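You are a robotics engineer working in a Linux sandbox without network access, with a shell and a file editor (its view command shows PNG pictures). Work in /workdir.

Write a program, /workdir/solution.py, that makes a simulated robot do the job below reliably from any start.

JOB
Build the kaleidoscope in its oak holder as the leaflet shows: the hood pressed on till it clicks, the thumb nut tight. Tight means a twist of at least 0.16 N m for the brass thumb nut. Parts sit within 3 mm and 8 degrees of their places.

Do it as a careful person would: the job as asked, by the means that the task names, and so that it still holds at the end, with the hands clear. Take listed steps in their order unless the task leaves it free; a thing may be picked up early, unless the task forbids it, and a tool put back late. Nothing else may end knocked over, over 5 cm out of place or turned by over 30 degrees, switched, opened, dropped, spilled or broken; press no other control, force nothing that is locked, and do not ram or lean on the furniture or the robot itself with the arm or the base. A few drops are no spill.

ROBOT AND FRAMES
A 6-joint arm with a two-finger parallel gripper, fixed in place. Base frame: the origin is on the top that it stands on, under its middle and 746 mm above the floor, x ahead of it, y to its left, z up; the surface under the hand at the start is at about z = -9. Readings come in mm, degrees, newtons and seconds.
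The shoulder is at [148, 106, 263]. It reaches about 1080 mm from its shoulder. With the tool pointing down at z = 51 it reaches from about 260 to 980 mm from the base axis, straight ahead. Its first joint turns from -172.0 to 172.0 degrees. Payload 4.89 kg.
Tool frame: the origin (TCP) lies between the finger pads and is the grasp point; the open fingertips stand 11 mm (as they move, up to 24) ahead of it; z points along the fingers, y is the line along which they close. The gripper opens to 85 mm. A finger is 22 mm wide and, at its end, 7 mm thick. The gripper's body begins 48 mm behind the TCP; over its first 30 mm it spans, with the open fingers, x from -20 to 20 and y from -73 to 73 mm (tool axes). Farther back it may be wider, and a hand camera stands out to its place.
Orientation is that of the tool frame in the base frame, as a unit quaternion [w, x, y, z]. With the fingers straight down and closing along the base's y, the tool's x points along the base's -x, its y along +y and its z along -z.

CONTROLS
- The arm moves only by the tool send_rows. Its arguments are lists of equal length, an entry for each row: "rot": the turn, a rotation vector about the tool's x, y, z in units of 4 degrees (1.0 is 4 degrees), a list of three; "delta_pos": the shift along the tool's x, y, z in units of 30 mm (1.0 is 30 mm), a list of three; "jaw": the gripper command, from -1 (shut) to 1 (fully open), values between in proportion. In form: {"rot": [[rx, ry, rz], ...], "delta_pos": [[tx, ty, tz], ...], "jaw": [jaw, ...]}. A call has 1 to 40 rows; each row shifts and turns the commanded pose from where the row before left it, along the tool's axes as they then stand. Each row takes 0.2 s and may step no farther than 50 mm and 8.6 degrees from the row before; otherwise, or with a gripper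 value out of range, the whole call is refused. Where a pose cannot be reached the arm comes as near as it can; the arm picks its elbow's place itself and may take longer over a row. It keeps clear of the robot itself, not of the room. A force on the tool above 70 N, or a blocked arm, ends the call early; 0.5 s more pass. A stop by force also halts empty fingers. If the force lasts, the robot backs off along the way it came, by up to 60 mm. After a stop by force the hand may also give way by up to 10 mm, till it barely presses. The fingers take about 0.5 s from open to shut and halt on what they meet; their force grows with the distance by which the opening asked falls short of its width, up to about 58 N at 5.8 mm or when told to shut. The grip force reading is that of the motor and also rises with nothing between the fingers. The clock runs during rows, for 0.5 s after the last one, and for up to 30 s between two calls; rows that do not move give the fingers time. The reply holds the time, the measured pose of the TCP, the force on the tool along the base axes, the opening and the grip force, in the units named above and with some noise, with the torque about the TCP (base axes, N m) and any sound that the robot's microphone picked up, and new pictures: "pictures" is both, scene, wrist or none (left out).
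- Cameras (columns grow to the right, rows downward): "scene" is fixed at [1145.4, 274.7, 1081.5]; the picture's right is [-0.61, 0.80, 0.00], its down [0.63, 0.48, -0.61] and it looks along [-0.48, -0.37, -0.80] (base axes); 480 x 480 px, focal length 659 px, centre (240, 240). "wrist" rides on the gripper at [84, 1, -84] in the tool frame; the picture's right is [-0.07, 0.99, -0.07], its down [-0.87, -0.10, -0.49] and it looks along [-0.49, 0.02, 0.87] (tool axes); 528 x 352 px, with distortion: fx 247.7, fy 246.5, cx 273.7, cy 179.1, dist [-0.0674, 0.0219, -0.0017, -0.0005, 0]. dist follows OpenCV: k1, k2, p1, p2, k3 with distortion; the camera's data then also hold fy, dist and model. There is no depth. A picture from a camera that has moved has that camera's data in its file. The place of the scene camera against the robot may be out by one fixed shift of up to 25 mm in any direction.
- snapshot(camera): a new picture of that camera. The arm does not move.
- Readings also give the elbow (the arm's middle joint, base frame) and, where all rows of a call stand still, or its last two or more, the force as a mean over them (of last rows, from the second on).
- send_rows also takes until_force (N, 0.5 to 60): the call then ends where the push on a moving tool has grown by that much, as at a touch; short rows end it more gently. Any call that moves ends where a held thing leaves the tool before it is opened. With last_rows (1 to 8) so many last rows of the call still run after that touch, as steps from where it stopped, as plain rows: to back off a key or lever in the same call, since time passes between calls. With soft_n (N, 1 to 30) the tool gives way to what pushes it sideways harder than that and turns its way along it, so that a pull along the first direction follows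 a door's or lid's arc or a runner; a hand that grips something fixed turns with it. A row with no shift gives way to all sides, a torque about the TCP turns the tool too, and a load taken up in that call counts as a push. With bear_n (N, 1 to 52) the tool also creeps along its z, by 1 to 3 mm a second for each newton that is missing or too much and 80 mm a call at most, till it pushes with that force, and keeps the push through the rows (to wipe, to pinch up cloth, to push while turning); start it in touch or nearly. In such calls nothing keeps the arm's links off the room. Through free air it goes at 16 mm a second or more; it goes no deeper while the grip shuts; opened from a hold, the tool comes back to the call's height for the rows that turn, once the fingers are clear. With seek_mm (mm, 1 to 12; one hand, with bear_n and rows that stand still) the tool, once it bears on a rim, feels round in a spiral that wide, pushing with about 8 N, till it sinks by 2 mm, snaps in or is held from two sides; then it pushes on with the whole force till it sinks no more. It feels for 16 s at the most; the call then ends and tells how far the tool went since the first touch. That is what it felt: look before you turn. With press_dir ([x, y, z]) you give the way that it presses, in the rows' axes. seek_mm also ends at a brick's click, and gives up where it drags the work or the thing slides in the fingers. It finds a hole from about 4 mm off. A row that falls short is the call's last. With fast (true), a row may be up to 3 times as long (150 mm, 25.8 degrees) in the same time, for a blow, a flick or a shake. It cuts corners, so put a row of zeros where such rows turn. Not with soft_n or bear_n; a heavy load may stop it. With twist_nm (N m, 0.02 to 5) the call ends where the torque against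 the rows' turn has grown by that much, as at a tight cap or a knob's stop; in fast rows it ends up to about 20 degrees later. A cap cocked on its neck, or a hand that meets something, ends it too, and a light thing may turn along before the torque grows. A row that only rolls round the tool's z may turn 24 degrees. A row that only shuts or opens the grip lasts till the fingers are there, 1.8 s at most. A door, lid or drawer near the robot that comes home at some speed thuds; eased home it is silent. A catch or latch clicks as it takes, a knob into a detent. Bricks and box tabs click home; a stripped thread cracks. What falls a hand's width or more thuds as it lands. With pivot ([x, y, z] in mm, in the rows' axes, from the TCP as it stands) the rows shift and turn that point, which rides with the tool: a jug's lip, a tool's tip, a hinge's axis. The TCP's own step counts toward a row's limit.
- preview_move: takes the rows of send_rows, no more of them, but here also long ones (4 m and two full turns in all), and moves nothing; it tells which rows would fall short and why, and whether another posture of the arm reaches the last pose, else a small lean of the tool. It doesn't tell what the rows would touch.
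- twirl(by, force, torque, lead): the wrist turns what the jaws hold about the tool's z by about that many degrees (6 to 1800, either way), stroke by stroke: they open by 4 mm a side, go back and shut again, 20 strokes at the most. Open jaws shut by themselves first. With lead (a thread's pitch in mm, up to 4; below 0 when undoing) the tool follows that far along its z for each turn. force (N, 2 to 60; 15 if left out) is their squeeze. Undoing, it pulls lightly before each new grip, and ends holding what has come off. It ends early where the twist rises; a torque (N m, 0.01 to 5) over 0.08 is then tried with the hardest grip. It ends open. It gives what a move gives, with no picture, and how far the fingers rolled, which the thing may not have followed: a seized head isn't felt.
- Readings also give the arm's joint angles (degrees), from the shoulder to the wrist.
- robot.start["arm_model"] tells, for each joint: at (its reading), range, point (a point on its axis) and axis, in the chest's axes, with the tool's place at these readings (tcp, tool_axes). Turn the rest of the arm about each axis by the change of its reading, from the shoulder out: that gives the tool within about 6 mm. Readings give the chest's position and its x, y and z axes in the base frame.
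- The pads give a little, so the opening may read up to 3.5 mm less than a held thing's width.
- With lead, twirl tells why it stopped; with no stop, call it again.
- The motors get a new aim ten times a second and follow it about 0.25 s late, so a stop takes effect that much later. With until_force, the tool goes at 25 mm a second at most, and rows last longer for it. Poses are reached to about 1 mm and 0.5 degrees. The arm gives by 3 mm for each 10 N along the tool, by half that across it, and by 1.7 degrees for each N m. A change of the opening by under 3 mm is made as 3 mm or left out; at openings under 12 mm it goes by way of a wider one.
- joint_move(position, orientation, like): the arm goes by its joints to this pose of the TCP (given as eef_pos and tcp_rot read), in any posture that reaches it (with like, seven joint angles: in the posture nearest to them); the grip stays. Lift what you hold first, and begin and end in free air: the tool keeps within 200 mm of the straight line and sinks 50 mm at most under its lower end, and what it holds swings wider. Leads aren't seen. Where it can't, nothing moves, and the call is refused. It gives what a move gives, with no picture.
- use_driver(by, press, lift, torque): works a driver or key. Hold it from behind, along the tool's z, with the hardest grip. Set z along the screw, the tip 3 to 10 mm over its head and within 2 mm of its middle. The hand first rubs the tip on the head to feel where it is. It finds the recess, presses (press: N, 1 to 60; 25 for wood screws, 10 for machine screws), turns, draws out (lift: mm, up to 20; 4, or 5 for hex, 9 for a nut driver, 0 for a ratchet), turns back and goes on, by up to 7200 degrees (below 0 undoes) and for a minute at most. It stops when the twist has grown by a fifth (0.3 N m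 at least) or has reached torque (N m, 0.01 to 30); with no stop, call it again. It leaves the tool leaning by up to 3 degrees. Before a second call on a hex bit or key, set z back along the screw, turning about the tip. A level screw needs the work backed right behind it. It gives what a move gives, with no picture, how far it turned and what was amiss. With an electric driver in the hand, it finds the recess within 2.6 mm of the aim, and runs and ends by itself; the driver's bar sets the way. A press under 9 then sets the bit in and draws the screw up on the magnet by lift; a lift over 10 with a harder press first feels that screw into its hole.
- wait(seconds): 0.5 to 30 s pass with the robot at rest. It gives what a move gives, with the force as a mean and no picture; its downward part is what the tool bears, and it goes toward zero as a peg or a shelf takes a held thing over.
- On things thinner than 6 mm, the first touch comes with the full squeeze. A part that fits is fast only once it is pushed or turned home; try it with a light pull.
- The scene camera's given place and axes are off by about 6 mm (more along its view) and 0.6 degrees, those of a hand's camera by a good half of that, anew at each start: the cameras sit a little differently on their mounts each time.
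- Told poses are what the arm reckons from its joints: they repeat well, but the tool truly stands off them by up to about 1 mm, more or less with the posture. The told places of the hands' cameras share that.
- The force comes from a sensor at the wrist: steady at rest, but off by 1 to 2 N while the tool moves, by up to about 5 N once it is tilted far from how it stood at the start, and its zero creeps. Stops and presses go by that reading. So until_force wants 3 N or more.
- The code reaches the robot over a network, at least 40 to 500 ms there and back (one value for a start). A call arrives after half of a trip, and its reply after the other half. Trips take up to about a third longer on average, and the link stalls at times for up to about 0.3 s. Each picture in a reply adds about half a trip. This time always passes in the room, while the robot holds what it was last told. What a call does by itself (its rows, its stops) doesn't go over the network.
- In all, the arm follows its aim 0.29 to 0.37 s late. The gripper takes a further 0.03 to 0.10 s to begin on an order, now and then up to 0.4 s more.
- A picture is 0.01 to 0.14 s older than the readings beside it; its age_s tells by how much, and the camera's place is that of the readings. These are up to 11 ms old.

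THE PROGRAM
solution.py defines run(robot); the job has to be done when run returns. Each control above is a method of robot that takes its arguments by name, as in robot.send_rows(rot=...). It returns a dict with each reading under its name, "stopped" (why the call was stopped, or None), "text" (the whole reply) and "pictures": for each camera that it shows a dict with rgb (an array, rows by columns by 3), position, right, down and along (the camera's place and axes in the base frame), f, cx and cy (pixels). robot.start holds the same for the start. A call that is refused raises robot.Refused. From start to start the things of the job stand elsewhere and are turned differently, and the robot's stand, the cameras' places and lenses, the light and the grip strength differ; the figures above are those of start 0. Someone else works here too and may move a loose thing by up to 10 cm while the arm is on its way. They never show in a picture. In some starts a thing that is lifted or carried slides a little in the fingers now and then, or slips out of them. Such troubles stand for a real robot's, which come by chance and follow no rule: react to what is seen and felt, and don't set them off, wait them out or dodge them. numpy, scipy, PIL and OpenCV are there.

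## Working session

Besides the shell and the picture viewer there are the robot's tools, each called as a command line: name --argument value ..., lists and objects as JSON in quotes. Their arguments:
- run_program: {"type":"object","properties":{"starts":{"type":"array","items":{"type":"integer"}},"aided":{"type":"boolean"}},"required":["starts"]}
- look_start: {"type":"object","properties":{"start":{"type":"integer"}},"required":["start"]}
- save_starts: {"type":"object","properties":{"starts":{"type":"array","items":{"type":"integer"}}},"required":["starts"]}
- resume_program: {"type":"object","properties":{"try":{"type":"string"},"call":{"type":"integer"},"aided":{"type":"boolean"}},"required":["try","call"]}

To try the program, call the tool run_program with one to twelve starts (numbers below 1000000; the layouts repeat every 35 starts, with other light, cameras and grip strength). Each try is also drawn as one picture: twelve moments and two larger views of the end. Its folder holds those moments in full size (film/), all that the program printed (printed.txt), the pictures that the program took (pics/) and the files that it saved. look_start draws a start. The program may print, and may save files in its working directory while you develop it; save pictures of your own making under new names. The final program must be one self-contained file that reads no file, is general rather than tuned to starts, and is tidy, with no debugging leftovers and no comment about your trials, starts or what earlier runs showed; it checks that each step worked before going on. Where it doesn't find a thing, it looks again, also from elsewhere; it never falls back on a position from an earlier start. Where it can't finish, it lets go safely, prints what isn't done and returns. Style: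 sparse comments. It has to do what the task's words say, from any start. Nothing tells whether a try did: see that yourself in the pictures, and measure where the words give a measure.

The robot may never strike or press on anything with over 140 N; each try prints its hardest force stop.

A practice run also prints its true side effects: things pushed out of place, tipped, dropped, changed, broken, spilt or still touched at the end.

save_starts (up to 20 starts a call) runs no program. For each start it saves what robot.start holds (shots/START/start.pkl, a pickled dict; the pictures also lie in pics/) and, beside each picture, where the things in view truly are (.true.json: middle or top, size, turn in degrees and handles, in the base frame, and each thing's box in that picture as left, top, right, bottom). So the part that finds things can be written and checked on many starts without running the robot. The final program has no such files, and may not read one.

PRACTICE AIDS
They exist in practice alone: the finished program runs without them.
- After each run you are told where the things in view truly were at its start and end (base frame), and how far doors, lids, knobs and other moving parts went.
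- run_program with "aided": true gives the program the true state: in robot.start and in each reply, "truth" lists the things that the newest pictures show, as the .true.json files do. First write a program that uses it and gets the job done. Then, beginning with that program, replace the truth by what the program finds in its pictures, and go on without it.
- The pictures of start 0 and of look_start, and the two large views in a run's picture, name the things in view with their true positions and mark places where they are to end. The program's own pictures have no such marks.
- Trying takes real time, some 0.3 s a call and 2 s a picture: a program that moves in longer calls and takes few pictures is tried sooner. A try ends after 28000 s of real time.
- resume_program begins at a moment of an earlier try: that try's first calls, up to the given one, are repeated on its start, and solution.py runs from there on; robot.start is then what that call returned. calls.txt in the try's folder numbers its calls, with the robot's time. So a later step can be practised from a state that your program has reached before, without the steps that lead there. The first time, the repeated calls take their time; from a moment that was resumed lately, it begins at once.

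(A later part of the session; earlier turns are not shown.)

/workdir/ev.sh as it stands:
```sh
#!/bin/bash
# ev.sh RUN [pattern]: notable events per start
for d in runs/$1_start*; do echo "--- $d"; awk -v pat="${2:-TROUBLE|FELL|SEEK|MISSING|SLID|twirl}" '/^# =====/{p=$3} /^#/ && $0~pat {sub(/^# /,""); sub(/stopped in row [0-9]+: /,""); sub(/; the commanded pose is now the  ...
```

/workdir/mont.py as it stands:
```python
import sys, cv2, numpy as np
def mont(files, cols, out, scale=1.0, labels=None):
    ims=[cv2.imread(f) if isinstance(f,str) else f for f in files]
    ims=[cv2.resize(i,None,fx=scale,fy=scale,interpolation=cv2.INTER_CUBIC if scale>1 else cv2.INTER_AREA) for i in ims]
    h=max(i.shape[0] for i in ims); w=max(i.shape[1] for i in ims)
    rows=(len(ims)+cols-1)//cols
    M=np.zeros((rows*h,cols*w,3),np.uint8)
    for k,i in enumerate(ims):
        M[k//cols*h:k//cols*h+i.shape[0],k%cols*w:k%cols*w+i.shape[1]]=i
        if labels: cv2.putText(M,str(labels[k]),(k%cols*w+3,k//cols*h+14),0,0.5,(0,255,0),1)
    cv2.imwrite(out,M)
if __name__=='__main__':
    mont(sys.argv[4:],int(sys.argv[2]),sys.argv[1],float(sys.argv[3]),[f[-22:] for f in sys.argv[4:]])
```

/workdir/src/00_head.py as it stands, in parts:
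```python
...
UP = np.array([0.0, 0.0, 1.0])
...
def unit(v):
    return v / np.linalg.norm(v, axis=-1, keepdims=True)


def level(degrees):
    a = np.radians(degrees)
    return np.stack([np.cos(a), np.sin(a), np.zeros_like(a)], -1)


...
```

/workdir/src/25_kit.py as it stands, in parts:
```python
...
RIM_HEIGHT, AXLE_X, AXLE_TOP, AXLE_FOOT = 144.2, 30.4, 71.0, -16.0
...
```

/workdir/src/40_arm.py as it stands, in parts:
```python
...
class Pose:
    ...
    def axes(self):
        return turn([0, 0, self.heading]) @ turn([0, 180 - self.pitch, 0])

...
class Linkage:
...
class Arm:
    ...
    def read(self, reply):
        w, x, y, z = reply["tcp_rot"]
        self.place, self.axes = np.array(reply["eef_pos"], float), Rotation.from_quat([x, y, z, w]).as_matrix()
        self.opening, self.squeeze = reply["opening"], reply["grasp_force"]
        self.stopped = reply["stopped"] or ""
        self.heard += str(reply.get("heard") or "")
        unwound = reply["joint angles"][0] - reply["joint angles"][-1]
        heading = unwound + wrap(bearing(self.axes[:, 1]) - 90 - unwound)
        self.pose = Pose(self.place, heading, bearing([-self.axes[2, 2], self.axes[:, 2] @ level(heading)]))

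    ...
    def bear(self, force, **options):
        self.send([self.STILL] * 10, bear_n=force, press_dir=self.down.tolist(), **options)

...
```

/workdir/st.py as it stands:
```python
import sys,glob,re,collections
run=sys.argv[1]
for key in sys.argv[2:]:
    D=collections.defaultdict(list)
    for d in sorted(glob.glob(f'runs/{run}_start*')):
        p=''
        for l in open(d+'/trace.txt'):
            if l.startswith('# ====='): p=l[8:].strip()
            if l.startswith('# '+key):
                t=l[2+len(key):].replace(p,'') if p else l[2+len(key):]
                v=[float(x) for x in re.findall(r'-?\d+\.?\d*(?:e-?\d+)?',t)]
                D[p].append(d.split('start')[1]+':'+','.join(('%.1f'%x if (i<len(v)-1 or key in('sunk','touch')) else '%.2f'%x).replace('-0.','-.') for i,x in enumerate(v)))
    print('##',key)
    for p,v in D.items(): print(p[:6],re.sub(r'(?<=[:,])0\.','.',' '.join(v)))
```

```bash
cd /workdir && for s in 1 3 27; do grep -B7 -A5 'sunk thumb' runs/009_start$s/trace.txt | grep -v snapsh | sed -e "s/'press_dir': \[[^]]*\]//" -e 's/the force on the tool changed by as much as was ask/touch/' | cut -c1-230; echo; done; python3 st.py 009 'in hand' last | grep -E '^(##|thumb|spacer|sleeve)'; grep -h '# fine\|# calib' runs/009*/trace.txt | awk 'NR%4==0||NR%4==3' | sed -E 's/([0-9]\.[0-9]{2})[0-9]+/\1/g' | paste - -
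```

```text
# in hand [0.08 0.05 0.09] 0.6 0.77
422 send_r 2 {'until_force': 7} 861.6 [640.2, -351.2, 266.0] F [0.2, -0.2, 0.3] T [0.03, 0.05, 0.01] o 27.3 48.8  
423 send_r 2 {'until_force': 5} 862.8 [640.5, -352.3, 264.8] F [0.6, 0.6, -0.4] T [-0.07, 0.08, 0.01] o 27.3 49.2  
424 send_r 2 {'until_force': 5} 864.0 [640.6, -352.0, 263.0] F [0.9, 0.3, -1.2] T [-0.05, 0.17, 0.01] o 27.3 49.1  
425 send_r 2 {'until_force': 5} 865.2 [640.6, -352.1, 262.1] F [0.6, 0.9, -0.2] T [-0.12, 0.11, 0.02] o 27.3 49.0  
426 send_r 13 {'until_force': 5} 867.4 [640.8, -352.4, 256.5] F [0.5, -0.1, 1.2] T [0.02, 0.07, 0.01] o 27.3 49.6 stopped in row 7: touche 
# sunk thumb nut 10.2 [ 0.44 -0.57]
427 send_r 10 {'bear_n': 8, , 'seek_mm': 3} 884.8 [641.0, -350.0, 251.7] F [1.4, 1.0, 5.8] T [-0.12, 0.1, 0.0] o 27.3 49.4  {'the tool went since the first touch': [0.2, 2.4, -4.5]}
# SEEK 5.8 [0.67 1.82]
428 twirl 0 {'by': 1800, 'force': 20, 'torque': 0.22, 'lead': 1.0} 905.5 [640.7, -350.7, 252.9] F [0.0, 0.4, -0.5] T [-0.06, 0.01, 0.0] o 0.0 71.7 the grip shut on nothing {'fingers rolled': 150.0, 'strokes': 2}
# twirl the grip shut on nothing 7.4
429 twirl 0 {'by': 1800, 'force': 20, 'torque': 0.22, 'lead': 1.0} 907.9 [640.7, -350.7, 252.9] F [0.0, 0.8, -0.4] T [-0.1, -0.02, -0.01] o 0.0 71.7 the jaws are shut, and hold nothing {'fingers rolled': 0.0, 'strokes': 0}

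# in hand [-0.26  0.01  0.17] 0.55 0.81
426 send_r 2 {'until_force': 7} 900.7 [655.9, -213.9, 238.7] F [0.0, -1.2, 0.1] T [0.18, 0.03, 0.01] o 24.3 18.1  
427 send_r 2 {'until_force': 5} 902.0 [656.8, -213.6, 236.8] F [0.1, -0.9, -0.2] T [0.14, 0.05, 0.02] o 24.3 18.0  
428 send_r 2 {'until_force': 5} 903.3 [656.7, -213.5, 235.7] F [0.0, -1.3, -0.2] T [0.2, 0.04, 0.01] o 24.3 18.2  
429 send_r 2 {'until_force': 5} 904.6 [656.7, -213.7, 234.5] F [-0.2, -0.9, 0.1] T [0.15, 0.01, 0.02] o 24.3 18.1  
430 send_r 12 {'until_force': 5} 906.7 [657.0, -214.3, 230.1] F [-0.4, -0.9, 1.7] T [0.13, 0.01, 0.02] o 24.3 17.8 stopped in row 7: touche 
# sunk thumb nut 11.0 [ 0.51 -0.39]
431 send_r 10 {'bear_n': 8, , 'seek_mm': 3} 924.2 [658.4, -211.6, 225.2] F [1.7, 0.4, 8.3] T [0.16, -0.02, 0.02] o 24.3 17.9  {'the tool went since the first touch': [1.3, 3.1, -5.0]}
# SEEK 5.9 [1.9  2.18]
432 twirl 0 {'by': 1800, 'force': 20, 'torque': 0.22, 'lead': 1.0} 945.5 [657.7, -212.7, 226.0] F [-0.3, -1.3, 0.7] T [0.21, -0.04, 0.0] o 0.0 58.1 the grip shut on nothing {'fingers rolled': 150.0, 'strokes': 2}
# twirl the grip shut on nothing 6.4
433 twirl 0 {'by': 1800, 'force': 20, 'torque': 0.22, 'lead': 1.0} 947.8 [657.7, -212.7, 226.0] F [-0.2, -1.3, 0.1] T [0.21, 0.03, -0.01] o 0.0 58.4 the jaws are shut, and hold nothing {'fingers rolled': 0.0, 'strokes': 0}

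# in hand [-0.05  0.22  0.1 ] 0.09 0.84
528 send_r 2 {'until_force': 7} 1109.7 [305.5, -272.6, 225.8] F [0.0, 0.1, 0.2] T [-0.02, -0.03, 0.01] o 26.0 35.3  
529 send_r 2 {'until_force': 5} 1111.0 [305.0, -271.5, 223.7] F [0.0, -0.3, 0.5] T [0.03, -0.02, 0.02] o 26.0 35.7  
530 send_r 2 {'until_force': 5} 1112.2 [304.6, -273.4, 222.5] F [0.2, 0.3, 0.1] T [-0.04, 0.0, 0.03] o 26.0 35.2  
531 send_r 2 {'until_force': 5} 1113.5 [304.6, -273.0, 220.2] F [0.3, 0.1, 0.3] T [-0.02, 0.01, 0.03] o 26.0 35.3  
532 send_r 11 {'until_force': 5} 1115.8 [304.4, -273.3, 212.3] F [-0.2, -0.4, 0.9] T [-0.05, 0.0, 0.05] o 26.0 35.4 stopped in row 8: touche 
# sunk thumb nut 5.9 [-0.47 -0.61]
533 twirl 0 {'by': 1800, 'force': 20, 'torque': 0.22, 'lead': 1.0} 1180.3 [304.1, -272.8, 209.2] F [-0.2, 0.3, 0.6] T [-0.04, -0.05, 0.03] o 38.4 0.1  {'fingers rolled': 1050.0, 'strokes': 7}
# twirl  2.2
534 twirl 0 {'by': 1800, 'force': 20, 'torque': 0.22, 'lead': 1.0} 1242.5 [304.9, -273.6, 206.5] F [0.2, 0.0, 0.6] T [0.0, 0.01, 0.03] o 38.4 0.0  {'fingers rolled': 900.0, 'strokes': 6}
# twirl  -0.5
535 twirl 0 {'by': 1800, 'force': 20, 'torque': 0.22, 'lead': 1.0} 1278.2 [304.1, -273.5, 206.3] F [0.0, 0.3, 0.3] T [-0.03, -0.03, 0.02] o 38.4 0.1 the twist at the wrist rose to the torque asked for {'fingers rolled': 283.0, 'st

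## in hand
sleeve 1:.2,-.1,-.6,-.1,.97 1:-.2,-.3,.3,.1,.90 13:-.0,.2,-.3,.1,.95 13:.1,.1,.5,.3,.92 13:-.2,.1,.3,.0,.92 13:.2,.1,.1,.1,.89 2:1.3,-.2,-1.8,.2,.98 2:.6,-.2,-.4,.1,.98 2:.8,-.2,-.2,-.5,.96 2:-.0,-.0,-.7,-.2,.91 21:1.1,.4,-.7,-.1,.95 21:.1,-.6,-.1,.3,.90 21:1.0,-.2,-.4,-.3,.90 21:.0,.1,.1,.4,.88 27:1.2,-.6,-1.2,.1,.96 27:.5,.3,-.0,-.0,.69 27:.8,-.1,-.7,-.5,.96 27:.0,.1,-.4,-.1,.92 3:-.2,-.1,.0,-.1,.91 3:-.2,-.8,.3,.2,.81 30:-.3,-.0,-.0,-.3,.89 30:.6,-.1,-.3,-.4,.90 30:.1,.2,-.1,-.0,.86 5:1.0,-.1,-2.5,-.1,.95 5:.3,.2,-.1,.0,.94
spacer 1:.3,-.3,-.1,-.2,.94 1:-.1,.2,.3,.3,.54 1:.2,.1,-.8,-.5,.88 1:-.3,-.4,-.4,.5,.90 13:.4,.2,-.4,.4,.40 13:-1.6,-.2,1.9,-.1,.44 13:-.0,.0,-.4,-.0,.89 13:-.2,.2,.4,.5,.74 2:.6,-.4,-.7,-.1,.94 27:.8,.1,-.8,-.8,.99 27:.2,-.0,-.4,.0,.99 27:.6,.2,-1.1,-.4,.88 27:-.0,-.2,-.4,.3,.94 3:.6,-.2,-.6,-.4,.91 3:-.5,.2,.1,.6,.69 30:.2,-.0,-.8,-.1,.86 30:.4,-.1,-.2,.3,.87 5:.5,.0,-1.2,-.4,.95 5:.4,.1,-.2,-.2,.88
thumb  1:.2,-.1,-.4,.2,.97 1:.0,.1,.7,.1,.92 1:-.1,-.2,-.4,-.1,.90 1:.1,.1,.1,.6,.77 13:-.0,.1,.2,.1,.98 13:-.2,.3,-.3,.9,.86 2:.1,-.3,-.5,.1,.96 2:-.0,.0,3.0,-.7,.83 21:.8,-.0,-.2,.5,.98 21:-.1,-.2,-.0,.5,.93 21:.3,.1,-.1,.3,.88 21:-.0,-.0,.1,-.0,.84 27:.8,-.1,-.7,-.2,.96 27:-.1,.2,.1,.1,.84 3:.7,-.8,-.8,.1,.97 3:.9,-.0,-.4,-.4,.87 3:-.3,.0,.2,.6,.81 30:.2,.1,.1,.5,.87 30:.0,-.2,-.2,.2,.77 5:1.1,.1,-.7,-.7,.97 5:.5,.2,.2,.0,.86
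## last
sleeve 1:.1,-.1,.0,.9,.1,.3,.03 13:.4,-.3,.0,.9,-.2,-.1,-.13 13:-.3,.3,.0,.9,-.3,-.0,-.18 2:.1,.0,.0,.9,-.0,.3,-.24 2:.1,.1,.0,.9,.3,.2,.39 21:.2,.3,.0,.9,.0,-.1,-.05 21:-.1,.4,.0,.8,-.1,-.3,.16 27:.1,-.3,.0,.9,.1,-.0,.23 27:-.5,.2,.0,.9,-.5,-.1,-.48 3:-.1,-.2,.0,.9,-.3,-.2,.20 30:-.0,-.1,.0,.8,-.5,-.0,-.24 30:.2,-.3,.0,.9,-.3,-.6,-.12 5:.1,-.4,.0,.9,.6,.2,.84
spacer 1:-.0,-.2,.0,.9,.4,-.1,-.28 1:.3,.0,.0,.8,-.1,.2,.48 13:-.1,.1,.0,.8,.1,-.5,-.42 13:.1,-.0,.0,.8,-.2,.3,-.23 2:.3,-.2,.0,.8,.1,.1,.75 27:.1,.1,.0,.9,-.3,-.3,.19 27:.3,-.1,.0,.9,-.3,-.1,.01 3:-.1,-.3,.0,.9,-.1,-.3,.14 30:.0,-.3,.0,.9,-.3,-.4,-.49 5:.6,-.4,.0,.8,.5,.3,-.12
thumb  1:.2,.1,.0,.9,.0,-.3,-.23 1:.6,-.3,.0,.9,-.2,-.1,-.48 13:.1,.0,.0,.9,.6,.1,-.20 2:.3,.1,.0,.9,.8,.2,.02 21:.2,-.3,.0,.9,.0,.6,-.67 21:.2,.0,.0,.9,-.3,-.1,.23 27:-.2,-.2,.0,.9,.4,-.1,-.17 3:-.1,-.7,.0,.0,-.0,.7,-.25 3:-.1,.0,.0,1.0,-.2,.3,-.15 3:.1,-.1,.0,.9,.1,.2,-.10 30:.2,-.1,.0,.8,.4,-.1,.09 5:-.0,.2,.0,.9,.1,-.5,-.15
# calibrate 2404 [-1.98  0.38  2.52 -0.14 -0.12 -0.3 ] 0.28	# fine [ 643.5  -321.52  153.48] [1.   1.   1.07] -95.98 0.82 axle [ 0.06 -0.04  0.  ] 0.81
# calibrate 2607 [-2.28 -0.74  0.73 -0.02 -0.16  0.32] 0.28	# fine [ 722.83 -355.92  146.37] [0.98 0.98 1.06] -95.55 0.82 axle [ 0.   -0.07  0.  ] 0.84
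# calibrate 2248 [ 1.22 -1.17 -6.09  0.34  0.07 -0.12] 0.29	# fine [ 583.79 -249.36  138.49] [1.05 1.05 1.02] -87.78 0.84 axle [ 0.04 -0.03  0.  ] 0.86
# calibrate 1726 [-0.3   4.79  7.7  -0.09 -0.11 -0.12] 0.28	# fine [ 230.76 -677.08  122.95] [0.93 0.93 0.85] -137.76 0.82 axle [-0.07 -0.02  0.  ] 0.82
# calibrate 1314 [-0.21  0.73  2.72 -0.17  0.24 -0.2 ] 0.30	# fine [ 304.15 -244.01  125.96] [0.95 0.95 0.89] -88.77 0.81 axle [0.09 0.02 0.  ] 0.84
# calibrate 2040 [ 2.44 -0.16 -5.02  0.4  -0.3   0.31] 0.30	# fine [ 653.21 -184.85  134.64] [0.96 0.96 0.95] -83.69 0.78 axle [ 0.06 -0.08  0.  ] 0.85
# calibrate 1808 [ 2.    3.57  9.22 -0.25 -0.03  0.25] 0.29	# fine [ 721.6  -316.25  154.01] [1.04 1.04 1.1 ] -90.95 0.81 axle [ 0.02 -0.12  0.  ] 0.80
# calibrate 1696 [ 1.85 -4.72  1.81 -0.08 -0.13  0.09] 0.30	# fine [ 534.68 -301.92  137.82] [1.03 1.03 1.01] -93.79 0.79 axle [0.09 0.07 0.  ] 0.76
```

```bash
cd /workdir
cat >> dev.py <<'E'
def shots(run,*ns):
    L=pickle.load(open(f'/workdir/runs/{run}/log.pkl','rb'))
    return [list(L[n][2]['pictures'].values())[0]['rgb'][:,:,::-1].copy() for n in ns]
E
f(){ awk -v a=$2 -v b=$3 '/^[0-9]/{n=$1} n>=a&&n<=b' runs/$1/trace.txt | grep -v snapsh | sed -e "s/'press_dir': \[[^]]*\]//" -e 's/the force on the tool changed by as much as was ask/touch/' -e "s/send_r //" -e "s/'until_force': //"| cut -c1-${4:-190}; echo; }; declare -f f > seg.sh; echo 'f "$@"' >> seg.sh; chmod +x seg.sh
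f 009_start21 153 164; f 009_start21 172 172; f 009_start13 132 137; f 009_start13 234 241 260; f 009_start5 246 249
python3 - <<'E'
exec(open('dev.py').read())
mont(shots('009_start21',154,158,172)+shots('009_start1',421,436)+shots('009_start3',425),3,'tmp/a.png',1.1)
E
```

```text
153 3  329.7 [404.1, -714.9, 29.2] F [0.5, 0.1, 1.4] T [-0.14, 0.04, 0.01] o 49.3 57.5  
# in hand [-0.04 -0.38  0.63] 0.41 0.87
155 3 {7} 333.0 [405.1, -713.2, 62.8] F [0.4, 0.5, -0.9] T [-0.08, 0.03, 0.0] o 49.3 49.5  
156 22  338.3 [235.8, -682.4, 230.4] F [0.1, 0.5, -0.7] T [-0.07, -0.01, -0.01] o 49.3 49.6  
157 6 {7} 342.2 [234.7, -683.2, 171.0] F [0.3, 1.0, 0.1] T [-0.15, 0.03, 0.02] o 49.3 49.7  
# in hand [ 0.98  1.07 -3.36] 2.05 0.53
# SLID 3.8926069771943124
159 2 {7} 343.8 [233.7, -683.0, 164.5] F [0.1, 0.5, -0.7] T [-0.08, 0.0, 0.02] o 49.3 49.5  
160 2 {5} 345.0 [234.0, -681.8, 162.3] F [0.2, 0.5, -0.3] T [-0.08, 0.01, 0.02] o 49.3 49.4  
161 2 {5} 346.3 [234.0, -681.9, 161.1] F [-0.1, 0.4, -0.1] T [-0.06, -0.02, 0.02] o 49.3 49.6  
162 2 {5} 347.5 [233.6, -683.2, 160.9] F [-0.3, 0.9, 3.3] T [-0.1, -0.03, 0.02] o 49.3 49.2  
163 15 {5} 349.1 [233.6, -682.9, 160.9] F [0.1, 0.5, 0.8] T [-0.08, 0.0, 0.0] o 49.3 49.6 stopped in row 4: touche 
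# sunk hood 23.2 [-0.08 -0.6 ]
164 10 {'bear_n': 8, , 'seek_mm': 3} 366.5 [232.4, -681.3, 160.5] F [-0.6, -0.8, 7.1] T [-0.19, -0.06, -0.01] o 49.3 49.4  {'the tool went since the first touch': [-1.7, 1.4, 0.0]}
# SEEK 22.7 [-1.23  1.01]

# in hand [-4.89  0.35  1.51] 2.82 0.88
# SLID 7.482240863749588

132 2 {5} 273.6 [727.5, -356.4, 188.7] F [0.2, -0.4, 0.0] T [0.04, 0.06, 0.04] o 31.3 0.1  
133 6 {5} 275.7 [727.9, -356.8, 184.2] F [-0.1, -0.1, 1.0] T [0.07, 0.06, 0.02] o 31.3 0.2 stopped in row 6: touche 
# touch -0.31748539375070095
134 10 {'bear_n': 52, } 278.6 [728.5, -357.2, 182.7] F [-10.1, 7.2, 50.3] T [0.6, 0.82, 0.05] o 34.0 10.5  
# pressed snap -1.817485393750701
135 2  280.4 [727.6, -356.7, 183.4] F [-3.9, 4.2, 29.5] T [0.31, 0.42, 0.01] o 31.3 4.5  
136 2  281.6 [727.4, -356.7, 183.9] F [-0.1, 2.2, 8.9] T [0.2, 0.15, 0.08] o 30.5 0.3  
137 2  282.7 [727.2, -356.6, 189.6] F [0.0, -0.3, -0.4] T [0.03, 0.03, 0.01] o 30.0 0.0 stopped in row 2: the held thing left the tool; the commanded pose is  
# TROUBLE the arm fell short [ 727.2 -356.6  189.6]

234 8  445.9 [947.3, -272.0, 263.2] F [0.5, 0.4, 0.3] T [-0.08, 0.12, 0.06] o 35.1 0.1  
235 13 {7} 455.7 [972.9, -297.8, 79.5] F [0.7, 0.6, 0.3] T [-0.09, 0.14, 0.06] o 35.1 0.1  
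237 4 {7} 459.0 [928.9, -322.7, 88.6] F [0.7, 0.2, 0.0] T [-0.02, 0.15, 0.06] o 35.1 0.0  
239 4 {7} 462.4 [971.6, -296.6, 79.0] F [0.5, 0.2, 0.0] T [-0.06, 0.1, 0.04] o 35.1 0.1  
# close 2 [-0.11  0.18  0.04] 0.91
240 3 {7} 464.7 [975.0, -300.3, 61.8] F [0.6, 0.4, 0.2] T [-0.09, 0.15, 0.04] o 35.1 0.0  {'the forearm leant on something, up to 46 N': '', 'hardest press of base, trunk or arm so far': '46 N'}
241 2 {7} 466.9 [977.2, -299.9, 72.7] F [0.5, 0.7, -0.4] T [-0.09, 0.09, 0.01] o 35.1 0.1 stopped in row 2: the arm was blocked (forearm on something outside);  {'the forearm leant on something, up to 80 N': '', 'hardest press of base, trunk or arm so far': '7
# TROUBLE stopped in row 2: the arm was blocked (forearm on something  [ 977.2 -299.9   72.7]

247 5 {7} 512.4 [404.0, -289.3, 67.0] F [1.2, 0.1, 0.1] T [0.0, 0.18, -0.01] o 40.9 0.0  
249 5 {7} 516.2 [374.0, -237.6, 57.4] F [0.9, -0.3, 0.1] T [0.07, 0.13, -0.01] o 40.9 0.0  
# close 2 [ 0.34  0.1  -0.01] 0.03
# TROUBLE the blue wheel is no longer there [ 374.  -237.6   57.4]
Traceback (most recent call last):
  File "<stdin>", line 2, in <module>
  File "<string>", line 62, in shots
IndexError: list index out of range
```

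View /workdir/tmp/a.png

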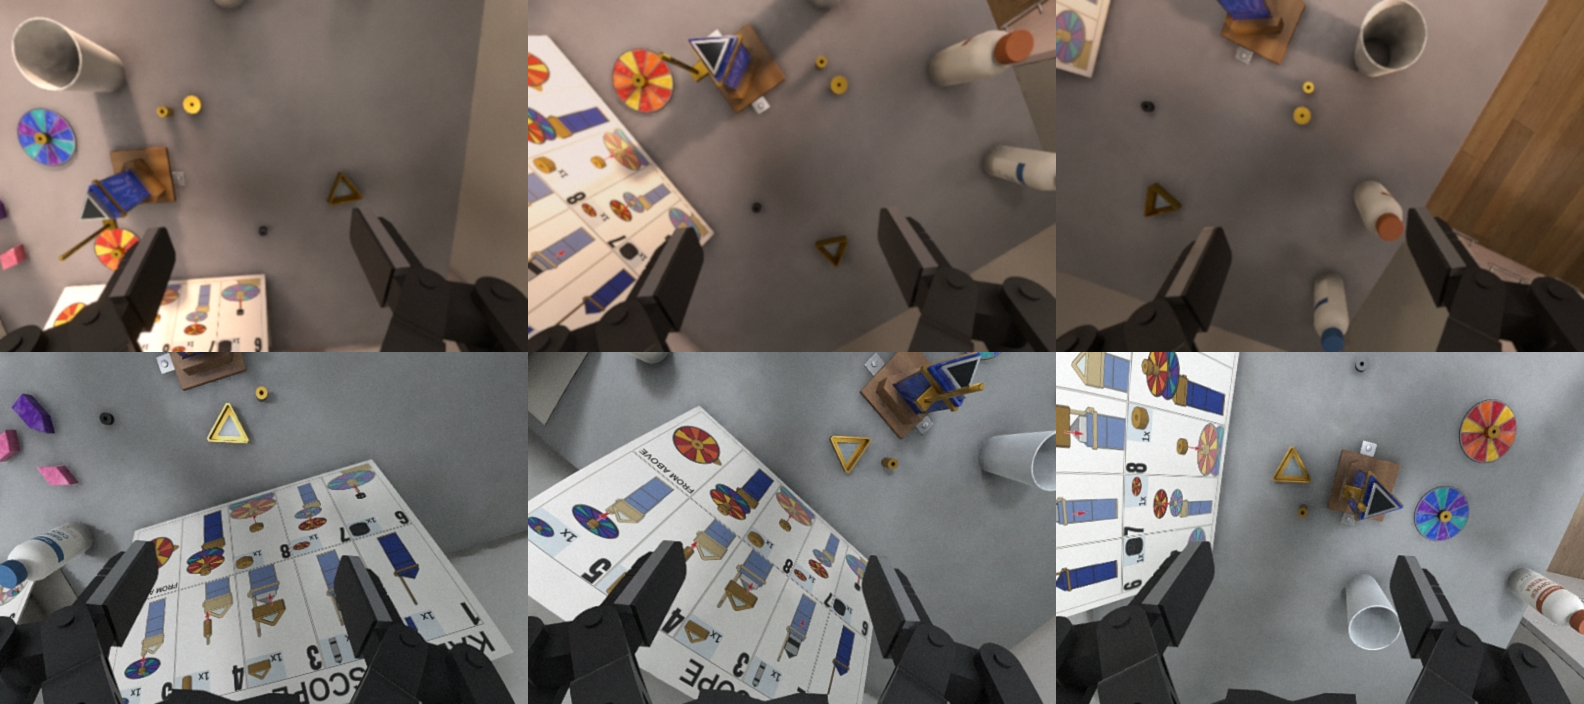

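```bash
cd /workdir
./ev.sh 009 'pose|route' | grep -v 'pose 0.9\|pose 1.0' | sed -e 's/np.float64//g' -e 's/Pose(place=array//' | sed -E 's/([0-9]\.[0-9]{2})[0-9]+/\1/g' | cut -c1-110 | grep -v 'route \[0.[0-9]* *1. ' ; python3 - <<'E'
import pickle
L=pickle.load(open('runs/009_start2/log.pkl','rb'))
print([t for k,kw,r in L[340:349] for t in r.get('truth') or [] if 'spacer' in t['name']][-1])
E
```

```text
--- runs/009_start1
156 sleeve pose 0.86 0.01 ([ 758.49, -307.18,   47.9 ]), heading=(-45.0), pitch=0)
242 spacer pose 0.25 0.62 ([ 764.41, -380.65,   26.69]), heading=(-59.99), pitch=-10)
358 thumb route [  1.   1. -inf] 120
365 thumb pose 0.06 0.65 ([ 907.09, -383.58,   29.32]), heading=(15.00), pitch=10)
--- runs/009_start13
51 mirror route [  1.   1. -inf] 120
232 sleeve pose -0.62 0.74 ([ 972.15, -297.27,   44.2 ]), heading=(29.99), pitch=18)
243 sleeve route [-inf   1.   1.] 0
256 sleeve pose -0.71 0.8 ([ 972.35, -297.29,   43.9 ]), heading=(-149.99), pitch=-18)
257 sleeve route [  1.   1. -inf] 120
271 sleeve pose -0.88 0.71 ([ 973.49, -292.92,   43.77]), heading=(-59.99), pitch=18)
398 spacer pose -1.2 0.74 ([ 758.07, -441.78,   22.01]), heading=(15.00), pitch=-18)
399 spacer route [ 1.   -0.47  1.  ] 0
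410 spacer route [-0.52  1.    1.  ] 0
549 thumb pose 0.41 0.07 ([ 645.17, -311.24,   22.34]), heading=(-105.00), pitch=0)
550 thumb route [1.   0.47 1.  ] 0
--- runs/009_start2
193 sleeve pose 0.06 0.92 ([ 609.4 , -327.06,   41.2 ]), heading=(-44.99), pitch=-42)
361 red pose 0.85 0.04 ([ 491.14, -347.46,   21.23]), heading=(-90.00), pitch=0)
493 thumb pose 0.72 0.07 ([ 771.02, -386.93,   20.58]), heading=(-105.0), pitch=0)
--- runs/009_start21
102 hood pose 0.3 0.62 ([ 134.56, -687.55,   30.1 ]), heading=(-118.96), pitch=-10)
246 sleeve pose 0.39 0.61 ([ 328.63, -898.63,   45.57]), heading=(-74.99), pitch=10)
362 spacer route [  1.   1. -inf] 120
363 spacer route [  1.   1. -inf] 120
364 spacer route [  1.   1. -inf] 120
365 spacer route [  1.   1. -inf] 120
372 spacer route [  1.   1. -inf] 120
373 spacer route [  1.   1. -inf] 120
374 spacer route [  1.   1. -inf] 120
375 spacer route [  1.   1. -inf] 120
382 spacer route [  1.   1. -inf] 120
383 spacer route [  1.   1. -inf] 120
384 spacer route [  1.   1. -inf] 120
385 spacer route [  1.   1. -inf] 120
392 spacer route [  1.   1. -inf] 120
393 spacer route [  1.   1. -inf] 120
394 spacer route [  1.   1. -inf] 120
395 spacer route [  1.   1. -inf] 120
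402 spacer route [  1.   1. -inf] 120
403 spacer route [  1.   1. -inf] 120
404 spacer route [  1.   1. -inf] 120
405 spacer route [  1.   1. -inf] 120
462 thumb pose -0.49 0.89 ([ 208.76, -779.38,   31.04]), heading=(-225.00), pitch=25)
463 thumb route [1.   0.51 1.  ] 0
--- runs/009_start27
28  route [1.   1.   0.62] 120
102 hood pose 0.23 0.77 ([283.19, -57.08,  27.72]), heading=(-67.56), pitch=-25)
188 sleeve pose -0.27 1.03 ([ 265.7 , -171.95,   42.71]), heading=(45.00), pitch=-42)
260 blue route [ 0.94  1.   -0.71] 120
261 blue route [0.94 0.99 0.66] 120
269 blue pose 0.29 0.71 ([ 105.06, -294.85,   28.42]), heading=(-75.0), pitch=-18)
350 spacer pose 0.14 0.86 ([ 404.69, -288.95,   24.66]), heading=(-165.0), pitch=25)
431 red pose 0.04 0.82 ([ 239.98, -349.99,   27.93]), heading=(-15.00), pitch=25)
509 thumb pose -0.08 0.0 ([ 493.72, -415.39,   24.42]), heading=(-59.99), pitch=0)
--- runs/009_start3
103 hood pose 0.81 0.01 ([ 796.77, -107.68,   24.77]), heading=(-23.76), pitch=0)
331 thumb pose -0.51 0.94 ([ 718.24, -273.22,   25.89]), heading=(-15.00), pitch=-42)
342 thumb route [-inf   1. -inf] 40
365 thumb pose -1.07 1.0 ([ 629.22, -284.83,   26.1 ]), heading=(-120.0), pitch=-42)
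366 thumb route [1.   0.13 1.  ] 0
396 thumb route [  1.   1. -inf] 120
--- runs/009_start30
51 mirror route [  1.   1. -inf] 120
102 hood pose -0.45 0.67 ([ 915.78, -368.11,   26.19]), heading=(36.78), pitch=10)
--- runs/009_start5
{'name': 'black spacer', 'centre': [791.0, -293.0, 1.0], 'size': [18.0, 18.0, 9.0], 'yaw': 73.0, 'tilt': 90, 'foot_top_z': [-11.0, 13.0]}
```

```bash
cd /workdir && cat > t8.py <<'E'
exec(open('dev.py').read())
import re
def seg(p,a,b):
    t=np.clip((p-a)@(b-a)/((b-a)@(b-a)),0,1); return np.linalg.norm(p-a-t*(b-a)),t,p-a-t*(b-a)
for d in sorted(glob.glob('runs/%s_start*'%sys.argv[1])):
    L=pickle.load(open(d+'/log.pkl','rb')); K=Linkage(L[0][2])
    f=[l for l in open(d+'/trace.txt') if l.startswith('# fine')][1]; v=[float(x) for x in re.findall(r'-?\d+\.?\d*',f)]
    tip=np.array(v[:3])+level(v[6])*AXLE_X*v[3]+UP*AXLE_TOP*v[5]
    a=Arm.__new__(Arm); a.heard=''; out=[]
    for i,(n,kw,r) in enumerate(L):
        if 'eef_pos' not in r: continue
        a.read(r); q=r['joint angles']; ac=level(q[0]+90); w=a.place-K.hand*a.axes[:,2]; kn=w+K.neck*unit(np.cross(ac,a.axes[:,2])); end=kn-127*ac; el=np.array(r['elbow'])
        for nm,(x,y) in dict(fore=(end,el),w1=(end,kn),w2=(kn,w)).items():
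            dd,t,vec=seg(tip,x,y); out.append((round(dd,1),i,nm,round(t,2),round(vec@ac),round(vec[2]),any('leant' in k for k in r)))
    print(d[5:],K.offset.round(1),((el-K.shoulder)@ac).round(1),str(sorted(out)[:5:2]+[o for o in out if o[-1] and o[0]<90]).replace('np.float64',''))
E
python3 t8.py 009
```

```text
009_start1 134.1 7.3 [((66.1), 167, 'w1', (0.18), 0, -61, False), ((66.2), 169, 'w1', (0.18), 0, -61, False), ((66.5), 375, 'fore', (0.26), 32, -56, False)]
009_start13 134.0 7.1 [((50.2), 408, 'w1', (0.7), 0, -49, False), ((53.0), 405, 'w1', (0.7), 0, -52, False), ((56.7), 403, 'w1', (0.71), 0, -55, False), ((59.5), 240, 'fore', (0.07), -10, -58, True), ((66.3), 240, 'w1', (0.0), -10, -53, True), ((68.7), 241, 'fore', (0.07), -11, -67, True), ((74.6), 241, 'w1', (0.0), -11, -62, True)]
009_start2 134.1 7.3 [((71.9), 242, 'w1', (0.87), 0, -71, False), ((73.4), 244, 'w1', (0.88), 0, -72, False), ((74.4), 241, 'w2', (0.0), -15, -72, False)]
009_start21 134.0 6.7 [((99.3), 125, 'fore', (0.0), -17, -98, False), ((99.3), 126, 'fore', (0.0), -17, -98, False), ((102.5), 204, 'fore', (0.0), -45, -87, False)]
009_start27 134.0 6.7 [((85.7), 361, 'fore', (0.0), -21, -77, False), ((85.8), 363, 'fore', (0.0), -21, -77, False), ((87.4), 360, 'fore', (0.0), -22, -78, False)]
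009_start3 134.1 7.0 [((66.4), 114, 'fore', (0.0), -18, -64, False), ((66.5), 116, 'fore', (0.0), -18, -64, False), ((69.4), 113, 'fore', (0.0), -19, -67, False)]
009_start30 134.0 6.6 [((84.5), 105, 'w1', (0.59), 0, -61, False), ((102.0), 105, 'fore', (0.12), 74, -69, False), ((112.8), 413, 'w1', (0.0), -105, -39, False)]
009_start5 134.0 6.8 [((71.8), 167, 'w1', (0.3), 0, -72, False), ((74.1), 164, 'w1', (0.31), 0, -74, False), ((77.5), 162, 'w1', (0.31), 0, -77, False)]
```

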